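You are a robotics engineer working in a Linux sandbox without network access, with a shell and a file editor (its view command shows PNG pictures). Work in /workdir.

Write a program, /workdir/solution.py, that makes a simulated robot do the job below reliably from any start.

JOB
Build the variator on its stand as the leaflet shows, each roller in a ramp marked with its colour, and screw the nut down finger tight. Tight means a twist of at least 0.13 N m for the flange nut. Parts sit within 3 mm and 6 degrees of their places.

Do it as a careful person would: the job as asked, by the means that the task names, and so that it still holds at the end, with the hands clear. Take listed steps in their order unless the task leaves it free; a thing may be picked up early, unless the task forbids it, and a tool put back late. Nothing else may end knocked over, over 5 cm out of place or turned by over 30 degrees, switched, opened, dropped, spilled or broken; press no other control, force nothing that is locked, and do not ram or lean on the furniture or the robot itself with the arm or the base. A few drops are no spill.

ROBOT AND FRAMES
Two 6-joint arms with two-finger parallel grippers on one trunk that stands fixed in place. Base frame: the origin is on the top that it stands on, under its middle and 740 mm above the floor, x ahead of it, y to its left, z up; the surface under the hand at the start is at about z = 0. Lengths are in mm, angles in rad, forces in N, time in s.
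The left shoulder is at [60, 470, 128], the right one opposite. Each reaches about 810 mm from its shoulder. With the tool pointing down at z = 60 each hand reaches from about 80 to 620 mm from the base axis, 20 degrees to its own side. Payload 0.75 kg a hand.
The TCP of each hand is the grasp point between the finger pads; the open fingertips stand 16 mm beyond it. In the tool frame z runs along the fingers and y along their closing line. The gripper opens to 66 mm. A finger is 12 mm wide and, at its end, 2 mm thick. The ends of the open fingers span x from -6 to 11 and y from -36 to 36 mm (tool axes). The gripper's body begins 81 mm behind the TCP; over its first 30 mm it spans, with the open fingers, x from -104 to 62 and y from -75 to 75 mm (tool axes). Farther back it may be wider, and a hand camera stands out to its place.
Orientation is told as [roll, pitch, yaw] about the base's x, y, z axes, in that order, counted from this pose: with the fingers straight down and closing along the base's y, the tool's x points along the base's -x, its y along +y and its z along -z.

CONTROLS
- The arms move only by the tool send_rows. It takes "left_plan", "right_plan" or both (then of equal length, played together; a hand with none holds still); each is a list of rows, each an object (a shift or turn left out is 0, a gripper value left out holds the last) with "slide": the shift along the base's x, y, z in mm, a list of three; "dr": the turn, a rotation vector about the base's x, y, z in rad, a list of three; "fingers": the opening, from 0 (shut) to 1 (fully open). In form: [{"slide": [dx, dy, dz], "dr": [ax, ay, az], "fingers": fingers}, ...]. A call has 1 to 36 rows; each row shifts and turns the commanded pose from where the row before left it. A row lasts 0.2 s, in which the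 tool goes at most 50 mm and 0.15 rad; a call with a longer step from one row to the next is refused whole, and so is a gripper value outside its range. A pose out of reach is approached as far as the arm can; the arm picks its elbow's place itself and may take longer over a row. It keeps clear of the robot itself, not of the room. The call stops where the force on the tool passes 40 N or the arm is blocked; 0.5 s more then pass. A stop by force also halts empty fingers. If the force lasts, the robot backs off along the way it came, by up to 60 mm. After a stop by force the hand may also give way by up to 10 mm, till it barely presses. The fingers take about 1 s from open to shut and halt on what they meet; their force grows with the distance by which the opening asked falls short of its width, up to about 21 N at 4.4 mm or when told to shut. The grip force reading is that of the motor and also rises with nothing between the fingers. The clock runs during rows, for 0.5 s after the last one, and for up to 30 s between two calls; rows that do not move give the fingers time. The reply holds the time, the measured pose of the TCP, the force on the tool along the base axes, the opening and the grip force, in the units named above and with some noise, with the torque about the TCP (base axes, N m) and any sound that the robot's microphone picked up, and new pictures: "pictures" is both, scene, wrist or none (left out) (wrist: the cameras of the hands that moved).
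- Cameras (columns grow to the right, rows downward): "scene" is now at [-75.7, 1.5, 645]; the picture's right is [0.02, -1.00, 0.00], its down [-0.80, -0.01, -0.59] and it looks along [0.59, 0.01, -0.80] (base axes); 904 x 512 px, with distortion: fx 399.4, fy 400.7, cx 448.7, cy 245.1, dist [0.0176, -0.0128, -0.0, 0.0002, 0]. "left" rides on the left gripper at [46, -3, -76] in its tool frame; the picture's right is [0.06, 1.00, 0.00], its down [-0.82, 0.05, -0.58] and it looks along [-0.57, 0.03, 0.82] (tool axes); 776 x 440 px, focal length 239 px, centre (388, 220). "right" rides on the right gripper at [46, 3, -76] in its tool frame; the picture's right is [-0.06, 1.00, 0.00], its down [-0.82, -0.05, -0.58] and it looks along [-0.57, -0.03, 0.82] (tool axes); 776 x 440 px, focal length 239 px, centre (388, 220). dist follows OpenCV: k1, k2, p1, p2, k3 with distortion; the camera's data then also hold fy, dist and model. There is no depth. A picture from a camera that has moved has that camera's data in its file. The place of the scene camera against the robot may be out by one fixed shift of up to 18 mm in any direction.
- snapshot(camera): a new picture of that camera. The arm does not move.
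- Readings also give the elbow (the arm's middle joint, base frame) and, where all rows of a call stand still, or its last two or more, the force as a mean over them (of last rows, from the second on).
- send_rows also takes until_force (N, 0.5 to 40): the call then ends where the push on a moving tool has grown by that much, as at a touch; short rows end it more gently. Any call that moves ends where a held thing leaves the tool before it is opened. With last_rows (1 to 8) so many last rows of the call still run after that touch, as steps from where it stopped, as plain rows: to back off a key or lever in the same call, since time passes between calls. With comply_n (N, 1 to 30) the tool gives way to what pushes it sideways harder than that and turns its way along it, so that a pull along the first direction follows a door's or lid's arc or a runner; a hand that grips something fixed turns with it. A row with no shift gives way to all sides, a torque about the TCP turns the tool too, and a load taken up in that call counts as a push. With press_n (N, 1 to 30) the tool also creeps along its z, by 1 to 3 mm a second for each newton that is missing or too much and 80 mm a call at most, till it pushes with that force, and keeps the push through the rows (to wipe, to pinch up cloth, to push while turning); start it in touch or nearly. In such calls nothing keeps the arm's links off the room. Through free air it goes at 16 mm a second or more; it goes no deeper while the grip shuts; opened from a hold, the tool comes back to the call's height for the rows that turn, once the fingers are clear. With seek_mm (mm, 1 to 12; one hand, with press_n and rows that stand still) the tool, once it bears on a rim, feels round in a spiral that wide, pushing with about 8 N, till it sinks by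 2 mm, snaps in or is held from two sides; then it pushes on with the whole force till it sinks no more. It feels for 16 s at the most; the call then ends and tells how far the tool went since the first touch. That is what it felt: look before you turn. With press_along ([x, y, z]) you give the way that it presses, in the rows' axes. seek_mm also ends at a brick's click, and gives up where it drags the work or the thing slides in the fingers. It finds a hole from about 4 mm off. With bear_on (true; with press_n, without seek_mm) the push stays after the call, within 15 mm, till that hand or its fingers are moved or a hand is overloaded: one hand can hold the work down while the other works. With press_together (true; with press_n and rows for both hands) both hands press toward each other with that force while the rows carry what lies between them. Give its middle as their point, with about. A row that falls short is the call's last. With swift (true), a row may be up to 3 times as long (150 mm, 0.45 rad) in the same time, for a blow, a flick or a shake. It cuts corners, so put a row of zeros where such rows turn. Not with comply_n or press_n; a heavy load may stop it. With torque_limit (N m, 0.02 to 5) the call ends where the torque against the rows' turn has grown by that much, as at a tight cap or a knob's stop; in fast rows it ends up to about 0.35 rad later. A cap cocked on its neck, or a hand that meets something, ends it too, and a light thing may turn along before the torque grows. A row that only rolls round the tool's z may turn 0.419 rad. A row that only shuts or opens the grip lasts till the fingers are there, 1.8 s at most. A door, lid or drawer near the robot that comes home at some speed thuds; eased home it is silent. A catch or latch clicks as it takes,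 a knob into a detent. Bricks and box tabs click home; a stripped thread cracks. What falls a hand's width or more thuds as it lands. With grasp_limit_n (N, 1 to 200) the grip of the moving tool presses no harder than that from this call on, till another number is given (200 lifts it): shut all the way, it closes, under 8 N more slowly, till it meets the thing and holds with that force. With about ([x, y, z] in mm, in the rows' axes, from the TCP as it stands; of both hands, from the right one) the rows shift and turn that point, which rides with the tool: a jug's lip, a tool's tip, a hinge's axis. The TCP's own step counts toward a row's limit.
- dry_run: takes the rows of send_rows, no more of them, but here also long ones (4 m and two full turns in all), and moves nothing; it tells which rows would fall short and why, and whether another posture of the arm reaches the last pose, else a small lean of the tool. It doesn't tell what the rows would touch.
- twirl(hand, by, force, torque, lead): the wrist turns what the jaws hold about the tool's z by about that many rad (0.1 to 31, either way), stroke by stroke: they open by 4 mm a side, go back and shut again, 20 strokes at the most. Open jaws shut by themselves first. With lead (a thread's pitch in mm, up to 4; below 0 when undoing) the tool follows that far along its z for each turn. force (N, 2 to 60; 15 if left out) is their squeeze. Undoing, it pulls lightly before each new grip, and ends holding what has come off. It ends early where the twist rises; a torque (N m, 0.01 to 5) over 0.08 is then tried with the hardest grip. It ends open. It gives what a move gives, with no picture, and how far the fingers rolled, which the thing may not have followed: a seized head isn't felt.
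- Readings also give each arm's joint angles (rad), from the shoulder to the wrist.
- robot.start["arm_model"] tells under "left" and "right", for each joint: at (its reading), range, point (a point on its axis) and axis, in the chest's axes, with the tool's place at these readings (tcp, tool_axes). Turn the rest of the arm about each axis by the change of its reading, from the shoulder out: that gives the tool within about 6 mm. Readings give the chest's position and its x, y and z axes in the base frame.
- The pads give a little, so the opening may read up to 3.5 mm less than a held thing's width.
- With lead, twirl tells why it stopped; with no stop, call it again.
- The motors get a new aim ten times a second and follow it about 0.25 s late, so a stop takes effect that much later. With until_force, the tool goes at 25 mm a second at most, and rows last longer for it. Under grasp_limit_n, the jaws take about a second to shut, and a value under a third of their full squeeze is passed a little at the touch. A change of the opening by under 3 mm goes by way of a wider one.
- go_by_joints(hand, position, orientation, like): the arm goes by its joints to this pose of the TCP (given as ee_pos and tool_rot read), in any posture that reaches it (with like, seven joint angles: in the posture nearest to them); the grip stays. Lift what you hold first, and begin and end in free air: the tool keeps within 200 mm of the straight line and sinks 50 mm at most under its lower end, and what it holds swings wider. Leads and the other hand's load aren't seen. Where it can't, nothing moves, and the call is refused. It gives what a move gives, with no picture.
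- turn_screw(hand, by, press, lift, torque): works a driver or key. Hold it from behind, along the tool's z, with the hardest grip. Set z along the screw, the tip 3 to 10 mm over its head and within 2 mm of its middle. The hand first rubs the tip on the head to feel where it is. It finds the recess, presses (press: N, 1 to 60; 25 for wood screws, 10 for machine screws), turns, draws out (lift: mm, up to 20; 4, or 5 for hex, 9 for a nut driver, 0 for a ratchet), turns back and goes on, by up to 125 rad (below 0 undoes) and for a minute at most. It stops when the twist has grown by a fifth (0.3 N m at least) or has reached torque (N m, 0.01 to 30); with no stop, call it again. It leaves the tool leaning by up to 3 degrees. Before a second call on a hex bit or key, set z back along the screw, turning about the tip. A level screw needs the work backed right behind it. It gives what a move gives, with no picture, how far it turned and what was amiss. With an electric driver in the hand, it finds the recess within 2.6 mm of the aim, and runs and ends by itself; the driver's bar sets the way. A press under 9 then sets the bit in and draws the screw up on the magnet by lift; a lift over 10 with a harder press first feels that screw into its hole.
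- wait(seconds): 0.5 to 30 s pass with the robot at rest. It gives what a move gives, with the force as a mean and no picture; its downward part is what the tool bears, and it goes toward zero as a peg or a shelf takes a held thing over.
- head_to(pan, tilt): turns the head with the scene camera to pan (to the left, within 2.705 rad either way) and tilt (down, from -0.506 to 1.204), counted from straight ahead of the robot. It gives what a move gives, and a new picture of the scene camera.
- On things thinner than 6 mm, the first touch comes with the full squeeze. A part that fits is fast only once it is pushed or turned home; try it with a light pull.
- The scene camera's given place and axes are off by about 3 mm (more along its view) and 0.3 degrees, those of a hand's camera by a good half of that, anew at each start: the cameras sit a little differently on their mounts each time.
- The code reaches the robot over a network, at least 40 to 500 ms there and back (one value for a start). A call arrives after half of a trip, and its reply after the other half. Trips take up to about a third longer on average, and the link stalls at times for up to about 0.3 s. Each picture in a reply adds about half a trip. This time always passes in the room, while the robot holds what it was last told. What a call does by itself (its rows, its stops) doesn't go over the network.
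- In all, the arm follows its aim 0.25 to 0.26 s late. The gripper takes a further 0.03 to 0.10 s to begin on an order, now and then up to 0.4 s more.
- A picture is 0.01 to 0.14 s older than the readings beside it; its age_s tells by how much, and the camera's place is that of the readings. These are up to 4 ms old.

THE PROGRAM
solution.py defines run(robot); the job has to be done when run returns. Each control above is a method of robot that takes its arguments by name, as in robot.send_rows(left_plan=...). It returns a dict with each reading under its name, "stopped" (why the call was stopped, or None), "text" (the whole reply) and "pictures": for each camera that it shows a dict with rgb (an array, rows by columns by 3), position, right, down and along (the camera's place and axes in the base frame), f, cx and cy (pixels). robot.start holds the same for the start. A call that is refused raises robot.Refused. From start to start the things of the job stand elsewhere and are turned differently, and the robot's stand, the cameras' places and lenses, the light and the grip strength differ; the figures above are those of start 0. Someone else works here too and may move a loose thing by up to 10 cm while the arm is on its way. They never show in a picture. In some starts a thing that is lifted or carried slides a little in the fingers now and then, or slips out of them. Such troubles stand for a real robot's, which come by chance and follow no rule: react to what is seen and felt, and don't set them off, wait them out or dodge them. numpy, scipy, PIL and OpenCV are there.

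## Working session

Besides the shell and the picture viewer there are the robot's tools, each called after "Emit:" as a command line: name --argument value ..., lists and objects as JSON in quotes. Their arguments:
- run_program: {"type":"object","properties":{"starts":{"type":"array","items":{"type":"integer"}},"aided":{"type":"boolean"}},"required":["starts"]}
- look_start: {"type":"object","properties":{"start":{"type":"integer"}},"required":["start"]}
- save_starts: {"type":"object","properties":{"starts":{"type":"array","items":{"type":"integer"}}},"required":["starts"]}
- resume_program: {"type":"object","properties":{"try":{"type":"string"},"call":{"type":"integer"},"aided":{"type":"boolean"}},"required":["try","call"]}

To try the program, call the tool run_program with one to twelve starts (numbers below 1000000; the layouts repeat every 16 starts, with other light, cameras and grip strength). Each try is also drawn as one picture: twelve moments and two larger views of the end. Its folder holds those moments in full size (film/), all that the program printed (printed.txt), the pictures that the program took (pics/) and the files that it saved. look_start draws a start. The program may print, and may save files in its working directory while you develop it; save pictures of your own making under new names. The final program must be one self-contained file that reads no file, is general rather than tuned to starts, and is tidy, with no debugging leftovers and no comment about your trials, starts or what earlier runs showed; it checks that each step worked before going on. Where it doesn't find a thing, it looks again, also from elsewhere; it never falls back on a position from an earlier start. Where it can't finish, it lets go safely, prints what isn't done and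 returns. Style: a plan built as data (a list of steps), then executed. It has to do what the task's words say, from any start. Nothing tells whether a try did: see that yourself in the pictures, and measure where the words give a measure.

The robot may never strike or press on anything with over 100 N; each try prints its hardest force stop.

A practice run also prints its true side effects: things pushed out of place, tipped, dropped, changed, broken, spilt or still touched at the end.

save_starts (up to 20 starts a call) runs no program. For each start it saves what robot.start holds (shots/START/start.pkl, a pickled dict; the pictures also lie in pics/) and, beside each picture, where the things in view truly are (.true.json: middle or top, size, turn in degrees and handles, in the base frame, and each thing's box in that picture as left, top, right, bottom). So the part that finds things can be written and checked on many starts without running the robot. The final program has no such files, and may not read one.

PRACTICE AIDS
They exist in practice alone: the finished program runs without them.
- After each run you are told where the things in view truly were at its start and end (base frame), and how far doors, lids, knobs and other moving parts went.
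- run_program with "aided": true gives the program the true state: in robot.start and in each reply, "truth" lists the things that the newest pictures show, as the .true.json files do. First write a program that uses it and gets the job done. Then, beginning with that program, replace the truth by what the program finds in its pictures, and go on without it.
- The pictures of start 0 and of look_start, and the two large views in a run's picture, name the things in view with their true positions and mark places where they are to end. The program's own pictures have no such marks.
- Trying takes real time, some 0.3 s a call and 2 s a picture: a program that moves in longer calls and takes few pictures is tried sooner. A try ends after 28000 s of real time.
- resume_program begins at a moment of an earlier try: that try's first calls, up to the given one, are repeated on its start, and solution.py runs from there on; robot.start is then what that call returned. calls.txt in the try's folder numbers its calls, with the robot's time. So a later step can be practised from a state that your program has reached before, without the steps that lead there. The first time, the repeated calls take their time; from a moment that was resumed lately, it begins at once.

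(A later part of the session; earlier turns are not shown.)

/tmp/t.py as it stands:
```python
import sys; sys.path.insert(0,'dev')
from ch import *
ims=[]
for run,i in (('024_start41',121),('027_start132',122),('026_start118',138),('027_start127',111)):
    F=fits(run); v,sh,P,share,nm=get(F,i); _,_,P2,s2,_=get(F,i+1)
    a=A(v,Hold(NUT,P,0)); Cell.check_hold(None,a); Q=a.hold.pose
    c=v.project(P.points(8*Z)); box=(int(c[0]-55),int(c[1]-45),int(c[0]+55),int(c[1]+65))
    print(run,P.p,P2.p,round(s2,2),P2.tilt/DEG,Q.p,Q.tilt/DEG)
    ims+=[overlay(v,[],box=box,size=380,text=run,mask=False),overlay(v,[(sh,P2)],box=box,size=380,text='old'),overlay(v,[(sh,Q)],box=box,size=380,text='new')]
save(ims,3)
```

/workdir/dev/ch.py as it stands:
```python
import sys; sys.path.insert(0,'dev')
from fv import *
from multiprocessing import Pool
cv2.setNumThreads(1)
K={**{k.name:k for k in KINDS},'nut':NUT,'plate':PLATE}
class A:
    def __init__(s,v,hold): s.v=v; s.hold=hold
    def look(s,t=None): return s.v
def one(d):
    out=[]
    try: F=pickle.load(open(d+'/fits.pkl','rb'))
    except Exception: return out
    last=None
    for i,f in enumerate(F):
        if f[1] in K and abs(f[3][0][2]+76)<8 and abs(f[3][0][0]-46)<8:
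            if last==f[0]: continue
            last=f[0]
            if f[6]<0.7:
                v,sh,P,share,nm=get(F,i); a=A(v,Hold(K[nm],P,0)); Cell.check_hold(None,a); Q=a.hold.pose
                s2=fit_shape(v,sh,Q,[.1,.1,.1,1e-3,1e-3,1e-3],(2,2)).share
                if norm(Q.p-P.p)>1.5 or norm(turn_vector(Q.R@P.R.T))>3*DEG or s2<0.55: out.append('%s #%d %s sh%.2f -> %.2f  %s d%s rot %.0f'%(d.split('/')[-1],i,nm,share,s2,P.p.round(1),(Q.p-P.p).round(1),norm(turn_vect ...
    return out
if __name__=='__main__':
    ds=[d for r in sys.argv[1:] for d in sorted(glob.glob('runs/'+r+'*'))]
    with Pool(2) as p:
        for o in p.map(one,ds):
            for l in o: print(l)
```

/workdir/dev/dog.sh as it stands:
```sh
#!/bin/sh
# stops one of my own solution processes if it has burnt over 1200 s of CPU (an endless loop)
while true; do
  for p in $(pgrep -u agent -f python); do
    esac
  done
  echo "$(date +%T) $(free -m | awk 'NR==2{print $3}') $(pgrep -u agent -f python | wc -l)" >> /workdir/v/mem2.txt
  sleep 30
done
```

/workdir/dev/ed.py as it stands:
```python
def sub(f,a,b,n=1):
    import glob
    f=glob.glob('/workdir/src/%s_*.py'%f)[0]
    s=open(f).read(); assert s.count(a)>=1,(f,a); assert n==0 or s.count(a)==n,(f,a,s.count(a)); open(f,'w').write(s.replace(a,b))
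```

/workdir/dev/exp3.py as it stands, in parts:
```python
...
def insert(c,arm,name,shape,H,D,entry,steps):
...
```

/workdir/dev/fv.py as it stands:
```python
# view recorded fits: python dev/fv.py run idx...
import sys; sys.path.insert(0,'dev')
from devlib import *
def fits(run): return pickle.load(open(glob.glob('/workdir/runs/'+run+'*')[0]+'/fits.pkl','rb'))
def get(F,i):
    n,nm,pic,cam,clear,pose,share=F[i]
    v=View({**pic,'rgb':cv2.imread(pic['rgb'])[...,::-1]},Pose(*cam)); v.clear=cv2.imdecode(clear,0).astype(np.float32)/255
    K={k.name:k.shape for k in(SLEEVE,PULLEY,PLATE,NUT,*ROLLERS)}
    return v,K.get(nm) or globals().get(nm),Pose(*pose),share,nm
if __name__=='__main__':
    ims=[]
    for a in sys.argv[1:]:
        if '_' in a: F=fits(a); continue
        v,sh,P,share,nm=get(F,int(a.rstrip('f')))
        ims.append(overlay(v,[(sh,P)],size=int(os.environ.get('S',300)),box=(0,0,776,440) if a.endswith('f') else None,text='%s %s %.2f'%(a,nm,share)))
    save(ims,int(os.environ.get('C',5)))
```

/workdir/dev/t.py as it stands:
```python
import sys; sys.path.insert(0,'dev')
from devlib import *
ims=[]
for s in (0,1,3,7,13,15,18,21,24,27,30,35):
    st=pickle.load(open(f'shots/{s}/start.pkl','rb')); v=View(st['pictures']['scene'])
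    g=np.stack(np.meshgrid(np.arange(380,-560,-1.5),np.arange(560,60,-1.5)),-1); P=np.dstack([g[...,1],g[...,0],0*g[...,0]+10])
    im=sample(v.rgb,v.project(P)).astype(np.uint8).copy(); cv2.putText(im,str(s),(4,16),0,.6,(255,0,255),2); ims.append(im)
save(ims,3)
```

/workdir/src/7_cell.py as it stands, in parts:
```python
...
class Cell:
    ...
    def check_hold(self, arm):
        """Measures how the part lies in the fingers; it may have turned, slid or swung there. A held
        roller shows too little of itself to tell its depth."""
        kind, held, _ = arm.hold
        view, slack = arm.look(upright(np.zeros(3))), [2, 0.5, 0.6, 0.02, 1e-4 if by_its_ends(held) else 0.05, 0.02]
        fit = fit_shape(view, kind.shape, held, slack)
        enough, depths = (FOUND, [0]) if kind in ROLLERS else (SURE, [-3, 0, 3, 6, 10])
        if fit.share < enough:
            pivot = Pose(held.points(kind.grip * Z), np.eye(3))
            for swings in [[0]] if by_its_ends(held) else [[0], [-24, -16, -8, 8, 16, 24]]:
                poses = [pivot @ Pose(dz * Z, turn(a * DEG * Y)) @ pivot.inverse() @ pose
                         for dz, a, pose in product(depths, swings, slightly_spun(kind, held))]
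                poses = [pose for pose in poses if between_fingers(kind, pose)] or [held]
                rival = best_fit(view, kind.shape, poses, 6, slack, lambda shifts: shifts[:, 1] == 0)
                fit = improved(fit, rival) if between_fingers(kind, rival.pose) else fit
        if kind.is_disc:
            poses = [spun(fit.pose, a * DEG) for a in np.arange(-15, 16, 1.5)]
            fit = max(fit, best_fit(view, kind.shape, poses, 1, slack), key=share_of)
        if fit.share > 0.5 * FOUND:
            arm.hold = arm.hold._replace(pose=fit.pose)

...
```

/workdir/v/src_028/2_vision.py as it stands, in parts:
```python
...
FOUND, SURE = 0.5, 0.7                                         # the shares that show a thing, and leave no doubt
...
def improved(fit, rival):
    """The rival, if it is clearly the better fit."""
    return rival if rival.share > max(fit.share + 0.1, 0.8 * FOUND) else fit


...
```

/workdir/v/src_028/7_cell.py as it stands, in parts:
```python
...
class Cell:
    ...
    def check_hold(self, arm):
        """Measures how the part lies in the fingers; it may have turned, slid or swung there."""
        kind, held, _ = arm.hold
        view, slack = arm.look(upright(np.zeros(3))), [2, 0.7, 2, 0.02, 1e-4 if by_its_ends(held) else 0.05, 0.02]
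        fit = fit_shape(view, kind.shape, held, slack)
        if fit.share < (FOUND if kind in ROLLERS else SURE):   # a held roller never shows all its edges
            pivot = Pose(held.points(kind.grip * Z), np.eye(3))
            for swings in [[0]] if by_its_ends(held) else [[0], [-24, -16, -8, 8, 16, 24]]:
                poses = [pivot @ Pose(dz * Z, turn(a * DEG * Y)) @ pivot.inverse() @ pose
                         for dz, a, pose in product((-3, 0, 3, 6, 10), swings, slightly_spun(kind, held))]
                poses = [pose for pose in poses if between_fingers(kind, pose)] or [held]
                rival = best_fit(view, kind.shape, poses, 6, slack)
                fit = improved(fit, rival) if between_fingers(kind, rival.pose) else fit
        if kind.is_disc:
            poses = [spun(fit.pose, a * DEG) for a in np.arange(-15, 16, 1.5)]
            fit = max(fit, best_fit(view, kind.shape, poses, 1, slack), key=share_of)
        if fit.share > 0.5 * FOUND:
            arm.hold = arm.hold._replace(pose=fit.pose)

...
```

```bash
cd /workdir && python - <<'E'
import sys; sys.path.insert(0,'dev')
from ed import sub
sub(7,'[2, 0.5, 0.6, 0.02, 1e-4 if','[2, 0.7, 2, 0.02, 1e-4 if')
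sub(2,'''    return rival if rival.share > max(fit.share + 0.1, 0.8 * FOUND) else fit
''','''    margin = 0.1 if rival.share > SURE else 0.2
    return rival if rival.share > max(fit.share + margin, 0.8 * FOUND) else fit
''')
E
python /tmp/t.py; sed -i "s/ or s2<0.55: out/: out/" dev/ch.py;  timeout 550 python dev/ch.py 022 023 024 025 026 027 028 | grep -v 022_start34 | cut -c1-120
```

```text
024_start41 [ 2.17 -0.1  21.41] [-2.88 -0.29 22.29] 0.78 174.1048313579199 [-0.57 -0.13 20.26] 179.82624939547884
027_start132 [ 1.5   0.24 22.68] [-2.85 -0.56 21.14] 0.53 165.27550196459683 [ 2.18  0.04 23.23] 179.70745953467403
026_start118 [ 2.   -0.06 22.95] [-1.49 -0.24 21.81] 0.82 179.03099568590426 [-0.22 -0.13 19.66] 179.86547118457005
027_start127 [ 0.13  0.04 20.65] [-4.77 -0.11 31.69] 0.7 164.21898145206634 [-0.4  -0.01 20.65] 178.79080616009435
022_start42 #15 sleeve sh0.38 -> 0.83  [ 2.4  0.3 38.6] d[-2.  -0.1 -1.7] rot 1
023_start37 #23 sleeve sh0.36 -> 0.96  [ 2.9 -0.1 38.4] d[-1.8  0.1 -1.9] rot 1
023_start45 #99 plate sh0.52 -> 0.73  [ 3.6 -0.2 30. ] d[-0. -0.  0.] rot 5
023_start63 #101 plate sh0.47 -> 0.70  [ 7.2 -0.  32.4] d[-0. -0.  0.] rot 5
024_start100 #87 plate sh0.47 -> 0.73  [ 4.  -0.1 30.3] d[-0.   0.1  0.1] rot 12
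024_start106 #17 sleeve sh0.44 -> 0.82  [ 3.1 -0.2 35.9] d[-0.6  0.2  1.4] rot 2
024_start112 #130 nut sh0.64 -> 0.85  [-0.5 -0.2 21.4] d[ 1.2  0.1 -1.4] rot 1
024_start41 #121 nut sh0.45 -> 0.92  [ 2.2 -0.1 21.4] d[-2.7 -0.  -1.1] rot 1
025_start120 #110 plate sh0.51 -> 0.78  [ 3.1 -0.1 32.2] d[-0.   0.1  0.8] rot 5
026_start118 #138 nut sh0.38 -> 0.79  [ 2.  -0.1 23. ] d[-2.2 -0.1 -3.3] rot 0
026_start120 #28 pulley sh0.41 -> 0.94  [ 1.2  0.  39.7] d[ 1.2 -0.   2. ] rot 3
026_start120 #37 pulley sh0.17 -> 0.91  [ 3.5  0.2 35.6] d[ 1.6 -0.9  7.2] rot 11
026_start120 #41 pulley sh0.12 -> 0.89  [ 3.1 -0.1 35.1] d[3.  0.2 6.4] rot 12
026_start120 #44 pulley sh0.13 -> 0.93  [ 3.6 -0.2 36.2] d[2.7 0.3 5.1] rot 12
027_start122 #22 sleeve sh0.35 -> 0.93  [ 4.1  0.4 39.9] d[-1.8 -0.2 -1.7] rot 1
027_start125 #121 nut sh0.67 -> 0.81  [-0.3 -0.3 22.7] d[ 1.9  0.3 -2.8] rot 1
027_start131 #129 nut sh0.68 -> 0.78  [-0.2  0.  22. ] d[ 1.6  0.  -2.5] rot 1
028_start135 #121 nut sh0.62 -> 0.83  [ 1.8  0.  22.1] d[-2.5 -0.1 -2.8] rot 0
028_start136 #10 sleeve sh0.45 -> 0.93  [ 7.6  0.  39.2] d[-0.4 -0.  -2.4] rot 1
028_start142 #36 sleeve sh0.60 -> 0.71  [28.3  0.1 27.5] d[-1.1 -0.1 -0.1] rot 8
```

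```bash
cd /workdir && sh dev/build.sh && wc -l solution.py src/*.py && cat dev/build.sh && python -c "import solution" && ps aux | grep -c dog.sh
```

```text
2002 solution.py
  2002 solution.py
   111 src/1_base.py
   243 src/2_vision.py
   265 src/3_shapes.py
   255 src/4_arm.py
   221 src/5_bench.py
   171 src/6_grips.py
   264 src/7_cell.py
   370 src/8_job.py
  3902 total
#!/bin/sh
cd /workdir; cat src/*.py dev/hooks.py "$@" > solution.py; python -c "import solution" && wc -l solution.py; rm -rf __pycache__
1
```

```bash
cd /workdir && cat src/8_job.py
```

```text
# ---------------------------------------------------------------- building the variator

LEAFLET_SPIN = -88 * DEG                                       # the leaflet has a red ramp on the right
THIRD = 120 * DEG
RAMP_ENTRY, RAMP_REST, RAMP_HEIGHT = 29.5, 27.6, 16.4          # a roller's middle in the pulley's frame
STROKE = 2.6                                                   # the last joint swings this far each way
TIGHT = 0.13                                                   # N m


class Builder(Cell):
    """The steps of the job. Each has a check that goes by what the right hand sees or feels."""

    def __init__(self, robot):
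        super().__init__(robot)
        self.first_looks = cycle(HEAD_POSES)
        self.twist = 0.0

    def on_stand(self, height, spin=0.0):
        """A pose on the stand's axis, turned by the spin against the uppermost thing on it."""
        return self.landmark.pose @ upright((height - self.landmark.seat) * Z, spin)

    def take_bearings(self, view):
        """Measures the uppermost thing on the stand anew; False if the view should show it and doesn't."""
        shape, pose, _ = self.landmark
        fit = fit_shape(view, shape, pose, [1.5, 1.5, 1, 0.004, 0.004, 0.05], (6, 6, 4, 3, 2, 2))
        if fit.count <= 40:
            return True
        if fit.share < 0.8 * FOUND:
            poses = [spun(pose, a * DEG) for a in range(-12, 13, 3)]
            fit = best_fit(view, shape, poses, 12, [5, 5, 1, 0.004, 0.004, 0.05])
        if fit.share < 0.8 * FOUND:
            return False
        self.landmark = self.landmark._replace(pose=upright(fit.pose.p, fit.pose.yaw))
        return True

    def view_past_load(self, arm):
        view = arm.look()
        for radius, top, _ in arm.hold.kind.body:
            view.hide((arm.pose @ arm.hold.pose).points(cylinder(radius, top)))
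        return view

    def view_stand(self, spot, lean=0.0):
        """Looks at a spot on the stand, turning the wrist no more than need be."""
        arm = self.right
        self.call_up(arm)
        swivel = np.clip(wrap(yaw_of(arm.pose) - arm.bearing(spot)), -1.6, 1.6) if lean == 0 else 0.0
        tool = self.planner.viewpoint(arm, spot, 55, swivel, lean)
        if tool is None:
            raise Failed("the right hand cannot look at the stand")
        self.travel(arm, tool, FULL_OPENING, look=True)
        return arm.look()

    def handiest(self, seats):
        """Of these equal poses for the held part, the one that turns the wrist least."""
        arm = self.right
        return min(seats, key=lambda seat: abs(wrap(yaw_of(seat @ arm.hold.pose.inverse()) - arm.bearing(seat.p))))

    # -- fitting a part

    def gap(self, seat):
        """How far the held part is above this pose."""
        return float(((self.right.pose @ self.right.hold.pose).p - seat.p)[2])

    def steer(self, *poses, **manner):
        self.right.move(*(pose @ self.right.hold.pose.inverse() for pose in poses), **manner)

    def feel_in(self, seat):
        """Circles with a light push, and then in small hops, until a part that has met an edge sinks;
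        tells whether it did."""
        gap, spin = self.gap(seat), 2.5 * DEG if self.right.hold.kind is PLATE else 0.0
        for radius, heights in ((0.8, [-5]), (1.6, [2.5, -5]), (2.6, [2.5, -5])):
            for a in np.arange(7) * 60 * DEG:
                aim = spun(seat, spin * np.cos(3 * a) * radius).shifted(radius * toward(a))
                self.steer(*(aim.shifted((gap + dz) * Z) for dz in heights), pace=1.5 * len(heights), free=False)
                if self.gap(seat) < gap - 2.5:
                    return True
        return False

    def lower(self, seat, end):
        """Lowers the held part stage by stage to this height over its seat; below 0 it is pressed on."""
        enough = max(end, 0) + 2.8
        for _ in range(20):
            gap = self.gap(seat)
            aim = gap - 8 if gap > enough + 6 else end
            self.steer(seat.shifted(aim * Z), pace=4.0, free=False)
            if self.gap(seat) > max(aim + 4, enough):
                self.check_hold(self.right)
            if self.gap(seat) > max(aim + 4, enough):
                if not self.feel_in(seat):
                    break
            elif aim == end:
                return
        raise Failed(f"the {self.right.hold.kind.name} does not reach its seat")

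    def line_up(self, seat_of, entry):
        """Brings the held part in line with its seat, just above an edge that it has to pass."""
        arm = self.right
        self.check_hold(arm)
        self.take_bearings(self.view_past_load(arm))
        above = seat_of().shifted((entry + 3) * Z)
        self.steer(above, pace=6.0)
        arm.settle(above @ arm.hold.pose.inverse())

    def fit_in(self, seat_of, push=3.0):
        """Brings the held part to its seat; where it does not go in, it is drawn back and lined up anew."""
        arm = self.right
        first, *later = arm.hold.kind.entries
        for attempt in range(3):
            self.travel(arm, seat_of().shifted((first + 12) * Z) @ arm.hold.pose.inverse(), look=True)
            if attempt == 0 and not self.take_bearings(self.view_past_load(arm)):
                self.survey()
                continue
            try:
                self.line_up(seat_of, first)
                for entry in later:
                    self.lower(seat_of(), entry + 4)
                    self.line_up(seat_of, entry)
                self.lower(seat_of(), -push)
                self.astray = self.bench.stand.p
                return
            except Failed:
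                if not arm.hold:
                    raise
                self.steer(seat_of().shifted((first + 12) * Z), pace=5.0, free=False)
        raise Failed(f"the {arm.hold.kind.name} does not go in")

    def mount(self, kind):
        """Slides the sleeve, the pulley or the ramp plate down the shaft."""
        self.fetch(kind)
        spins = np.arange(0, 2 * np.pi, 10 * DEG if kind is SLEEVE else THIRD)
        if kind is PULLEY:
            spins += LEAFLET_SPIN - self.landmark.pose.yaw
        spin = self.handiest([self.on_stand(kind.seat, a) for a in spins]).yaw - self.landmark.pose.yaw
        self.fit_in(lambda: self.on_stand(kind.seat, spin))
        self.let_go(self.right, 13, 25)

    def tick_off(self, kind):
        self.loose.remove(kind)
        self.astray = None

    def is_mounted(self, kind):
        view = self.view_stand(self.on_stand(PLATE.seat).p, 0.3)
        spins = [0] if kind is SLEEVE else range(0, 120, 6)
        seats = [self.on_stand(kind.seat, a * DEG) for a in spins]
        fit = best_fit(view, kind.shape, seats, 2, [1, 1, 3, 0.02, 0.02, 0.1])
        if fit.share < FOUND or abs(fit.pose.p[2] - seats[0].p[2]) > 2.5:
            return False
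        spin = wrap(fit.pose.yaw - self.landmark.pose.yaw, THIRD)
        if kind is PLATE and abs(spin) > 4 * DEG:
            return False
        if kind is SLEEVE:
            self.landmark = self.landmark._replace(shape=sleeved_stand)
        else:
            shape = pulley if kind is PULLEY else covered_pulley
            self.landmark = Landmark(shape, self.on_stand(kind.seat, spin), kind.seat)
        self.take_bearings(view)
        self.tick_off(kind)
        self.bench.laid.clear()
        self.bench.built += [(radius, kind.seat + top, bore) for radius, top, bore in kind.body]
        return True

    # -- the rollers

    def in_ramp(self, ramp, radius):
        """Where a roller's middle is in this ramp, with x pointing outward; ramps count from a red one."""
        return self.on_stand(PULLEY.seat + RAMP_HEIGHT, ramp * 60 * DEG) @ upright(radius * X)

    def lay_roller(self, kind, ramp):
        self.fetch(kind)
        arm = self.right
        about_face = abs(wrap(self.in_ramp(ramp, 0).yaw - arm.bearing(self.bench.stand.p))) > np.pi / 2

        def seat_of():
            """Between the ramp's walls, as deep as it goes with the fingertips above them."""
            middle = self.in_ramp(ramp, RAMP_ENTRY)
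            tips = RAMP_HEIGHT + middle_of(kind, arm.hold.pose)[2] - FINGERTIP[2]
            R = tool_turn(middle.yaw + about_face * np.pi) @ arm.hold.pose.R
            return Pose(middle.p + max(WALL_TOP + 1.8 - tips, 0) * Z - kind.height / 2 * R[:, 2], R)

        self.fit_in(seat_of, push=0.0)
        self.let_go(arm, 9, 25)

    def is_laid(self, kind, ramp):
        """The roller's colour has to show in the ramp: with its outline, or else from two sides."""
        for lean in (0.0, 0.35):
            view = self.view_stand(self.in_ramp(ramp, RAMP_REST).p, lean)
            self.take_bearings(view)
            middle = self.in_ramp(ramp, RAMP_REST)
            hue = view.hue(middle.points(disc(3.5, 1) + 6 * Z)) * (1 if kind is RED_ROLLER else -1)
            if np.percentile(hue, 25) < 0.08:
                return False
            seat = middle @ Pose(-kind.height / 2 * Y, turn(-np.pi / 2 * X))
            fit = best_fit(view, kind.shape, [seat], 4, [3, 3, 1, 0.03, 0.03, 0.1])
            if fit.share > FOUND and np.all(abs(middle.inverse().points(middle_of(kind, fit.pose))) < [4, 3.5, 2.5]):
                break
        self.tick_off(kind)
        self.bench.laid.append(seat)
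        return True

    # -- the nut

    def see_nut(self, view):
        """The nut on the shaft, where its steel covers the brass of the plate's hub, or None."""
        heights = np.arange(NUT.seat, SHAFT_TOP, 2.0)
        poses = [self.on_stand(height, a * DEG) for height in heights for a in range(0, 60, 10)]
        fit = best_fit(view, nut, poses, 1, [0.5, 0.5, 3, 0.01, 0.01, 0.2])
        flange, around = (np.median(view.warmth(fit.pose.points(ring(radius, z, ANY, 24).points)))
                          for radius, z in ((10, 3), (24, -12)))
        return fit.pose if fit.share > 0.8 * FOUND and flange < around - 0.15 else None

    def start_nut(self):
        """Sets the nut on the shaft's end and gives it its first turns."""
        self.fetch(NUT)
        arm, rest = self.right, SHAFT_TOP - NUT.entries[0]
        spin = self.handiest([self.on_stand(rest, a * DEG) for a in range(0, 360, 10)]).yaw - self.landmark.pose.yaw
        self.fit_in(lambda: self.on_stand(rest, spin))
        seat = self.on_stand(rest, spin)
        if self.gap(seat) > 1.0:                               # it may be perched on the shaft's chamfer
            self.feel_in(seat)
            self.lower(seat, -3.0)
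        arm.relax(down=8.0)
        arm.roll(STROKE + 0.2 - arm.order[5], 0.12, torque_limit=0.25)
        arm.relax()
        arm.set_fingers(30)

    def nut_is_on(self):
        view = self.view_stand(self.on_stand(NUT.seat).p)
        self.take_bearings(view)
        if self.see_nut(view) is None:
            return False
        self.tick_off(NUT)
        return True

    def grip_nut(self):
        """Takes the nut by two flats, with the wrist wound back; gives its height over its seat."""
        arm = self.right
        if norm(flat(arm.pose.p - self.landmark.pose.p)) > 4 or arm.pose.tilt < np.pi - 0.1 or arm.pose.p[2] > 110:
            above = Pose(self.on_stand(SHAFT_TOP + 32).p, tool_turn(arm.bearing(self.bench.stand.p) + 1.5))
            self.travel(arm, above, 32)
        arm.roll(-STROKE - arm.order[5], 0.41, look=True)
        view = arm.look()
        self.take_bearings(view)
        pose = self.see_nut(view)
        if pose is None:
            self.loose, self.astray = [NUT], self.bench.stand.p
            raise Failed("the nut is not seen on the shaft")
        yaw = yaw_of(arm.pose)
        yaw += wrap(pose.yaw + np.pi / 2 - yaw + 0.2, 60 * DEG) - 0.2
        for over_flange in (2.2, 4.2):
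            tool = Pose(pose.p + (NUT.body[0][1] + over_flange + FINGERTIP[2]) * Z, tool_turn(yaw))
            arm.move(tool, pace=6.0)
            arm.settle(tool, 0.9)
            if arm.close_on(NUT.width, 13):
                return pose.p[2] - self.on_stand(NUT.seat).p[2]
        raise Failed("the fingers did not close well on the nut")

    def stroke(self, step, idle):
        """Turns the held nut until the wrist is at its end or the twist rises; tells whether it rose.
        idle collects the twist that is read while the nut runs freely."""
        arm, end = self.right, STROKE + 0.15
        for _ in range(int(np.ceil((end - arm.order[5]) / 2.0))):
            stopped = arm.roll(min(end - arm.order[5], 2.0), step, torque_limit=0.2)
            if arm.width < NUT.width - 5:
                return False
            if stopped or arm.twist > np.median(idle) + 0.14:
                return True
            idle.append(arm.twist)
        return False

    def snug(self, idle):
        """Twists the seated nut a little at a time; the mean of three readings counts as its twist."""
        arm, readings = self.right, []
        while len(readings) < 8 and self.twist < 2 * TIGHT and arm.order[5] < arm.limits[5, 1] - 0.08:
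            arm.roll(0.03, 0.015)
            readings.append(arm.twist - np.median(idle))
            self.twist = max(self.twist, sum(readings[-3:]) / 3)

    def tighten_nut(self):
        """Screws the nut down stroke by stroke; where it binds above its seat, it is first undone a little."""
        arm, idle, self.twist, snugged = self.right, [0.05], 0.0, 0
        if NUT in self.loose and not self.nut_is_on():
            self.start_nut()
            self.nut_is_on()
        for _ in range(16):
            height = self.grip_nut()
            arm.relax(down=5.0 if height > 5 else 3.0)
            if self.stroke(0.14 if height > 2.5 else 0.07, idle):
                if height > 4.5:
                    arm.roll(max(-2.0, -STROKE - 0.2 - arm.order[5]), 0.14)
                else:
                    self.snug(idle)
                    snugged += 1
            arm.relax()
            arm.set_fingers(30)
            if self.twist > (1.35 if snugged < 3 else 1) * TIGHT:
                return arm.move(arm.pose.shifted(25 * Z), pace=10.0, free=False)
        raise Failed("the nut does not come tight")

    def nut_is_tight(self):
        view = self.view_stand(self.on_stand(NUT.seat).p, 0.45)
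        self.take_bearings(view)
        pose = self.see_nut(view)
        return pose is not None and pose.p[2] < self.on_stand(NUT.seat + 1.8).p[2] and self.twist > TIGHT

    # -- beginning and end

    def get_ready(self):
        self.survey(next(self.first_looks))
        self.call_up(self.right)

    def is_ready(self):
        return len(self.right.sightings) >= 2

    def clear_hands(self):
        for arm in self.arms:
            if arm.hold:
                self.put_aside(arm)
            self.park(arm)

    def hands_are_clear(self):
        return all(not arm.hold and arm.pose.p[2] > 150 for arm in self.arms)


# ---------------------------------------------------------------- the plan

Step = namedtuple("Step", "title action check arguments")

PLAN = [
    Step("find the stand and the parts", Builder.get_ready, Builder.is_ready, ()),
    Step("slide the sleeve onto the shaft", Builder.mount, Builder.is_mounted, (SLEEVE,)),
    Step("slide the pulley onto the sleeve", Builder.mount, Builder.is_mounted, (PULLEY,)),
    Step("lay the first red roller in a red ramp", Builder.lay_roller, Builder.is_laid, (RED_ROLLER, 0)),
    Step("lay the second red roller in a red ramp", Builder.lay_roller, Builder.is_laid, (RED_ROLLER, 2)),
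    Step("lay the third red roller in a red ramp", Builder.lay_roller, Builder.is_laid, (RED_ROLLER, 4)),
    Step("lay the first green roller in a green ramp", Builder.lay_roller, Builder.is_laid, (GREEN_ROLLER, 1)),
    Step("lay the second green roller in a green ramp", Builder.lay_roller, Builder.is_laid, (GREEN_ROLLER, 3)),
    Step("lay the third green roller in a green ramp", Builder.lay_roller, Builder.is_laid, (GREEN_ROLLER, 5)),
    Step("set the ramp plate on, its slides over the ribs", Builder.mount, Builder.is_mounted, (PLATE,)),
    Step("start the flange nut on the thread", Builder.start_nut, Builder.nut_is_on, ()),
    Step("screw the flange nut down finger tight", Builder.tighten_nut, Builder.nut_is_tight, ()),
    Step("take the hands clear", Builder.clear_hands, Builder.hands_are_clear, ()),
]
TRIES = 5


def carry_out(builder, step):
    """Tries a step until its check passes, and tells whether it did."""
    for _ in range(TRIES):
        try:
            step.action(builder, *step.arguments)
        except (Failed, builder.robot.Refused) as trouble:
            print(f"{step.title}: {trouble}")
        try:
            if not any(arm.hold for arm in builder.arms) and step.check(builder, *step.arguments):
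                return True
        except (Failed, builder.robot.Refused) as trouble:
            print(f"checking '{step.title}': {trouble}")
    return False


def run(robot):
    builder = Builder(robot)
    for number, step in enumerate(PLAN):
        if not carry_out(builder, step):
            carry_out(builder, PLAN[-1])
            print("Not done: " + "; ".join(step.title for step in PLAN[number:-1] or [step]))
            return
    print(f"The variator is built; the nut took {builder.twist:.2f} N m.")
```

```bash
cd /workdir && ps aux | grep dog | head; cat dev/dog.sh 2>/dev/null; cat dev/sum.sh; mkdir -p v/src_032 && cp src/*.py v/src_032/
```

```text
root        48  0.0  0.0      0     0 ?        S    Dec22   0:00 [watchdogd]
agent    11955  0.0  0.0   4320  2644 ?        S    07:16   0:00 grep dog
#!/bin/sh
# stops one of my own solution processes if it has burnt over 1200 s of CPU (an endless loop)
while true; do
  for p in $(pgrep -u agent -f python); do
    esac
  done
  echo "$(date +%T) $(free -m | awk 'NR==2{print $3}') $(pgrep -u agent -f python | wc -l)" >> /workdir/v/mem2.txt
  sleep 30
done
#!/bin/sh
for d in /workdir/runs/$1*; do echo "== ${d##*/} feel_in:$(grep -c 'feel_in \[' $d/out.txt) grips:$(grep -c 'grip_nut ->' $d/out.txt) surveys:$(grep -c 'survey ->' $d/out.txt) $(tail -2 $d/out.txt | tr '\n' ' ' | cut -c1-110)"; grep -E "FAILED|STOPPED|SOUND|Traceback|Error|-> False" $d/out.txt | grep -v "torque grew" | awk '{k=$1 $3; if(k!=p)print; p=k}' | cut -c1-110 | head -${2:-8}; done
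```

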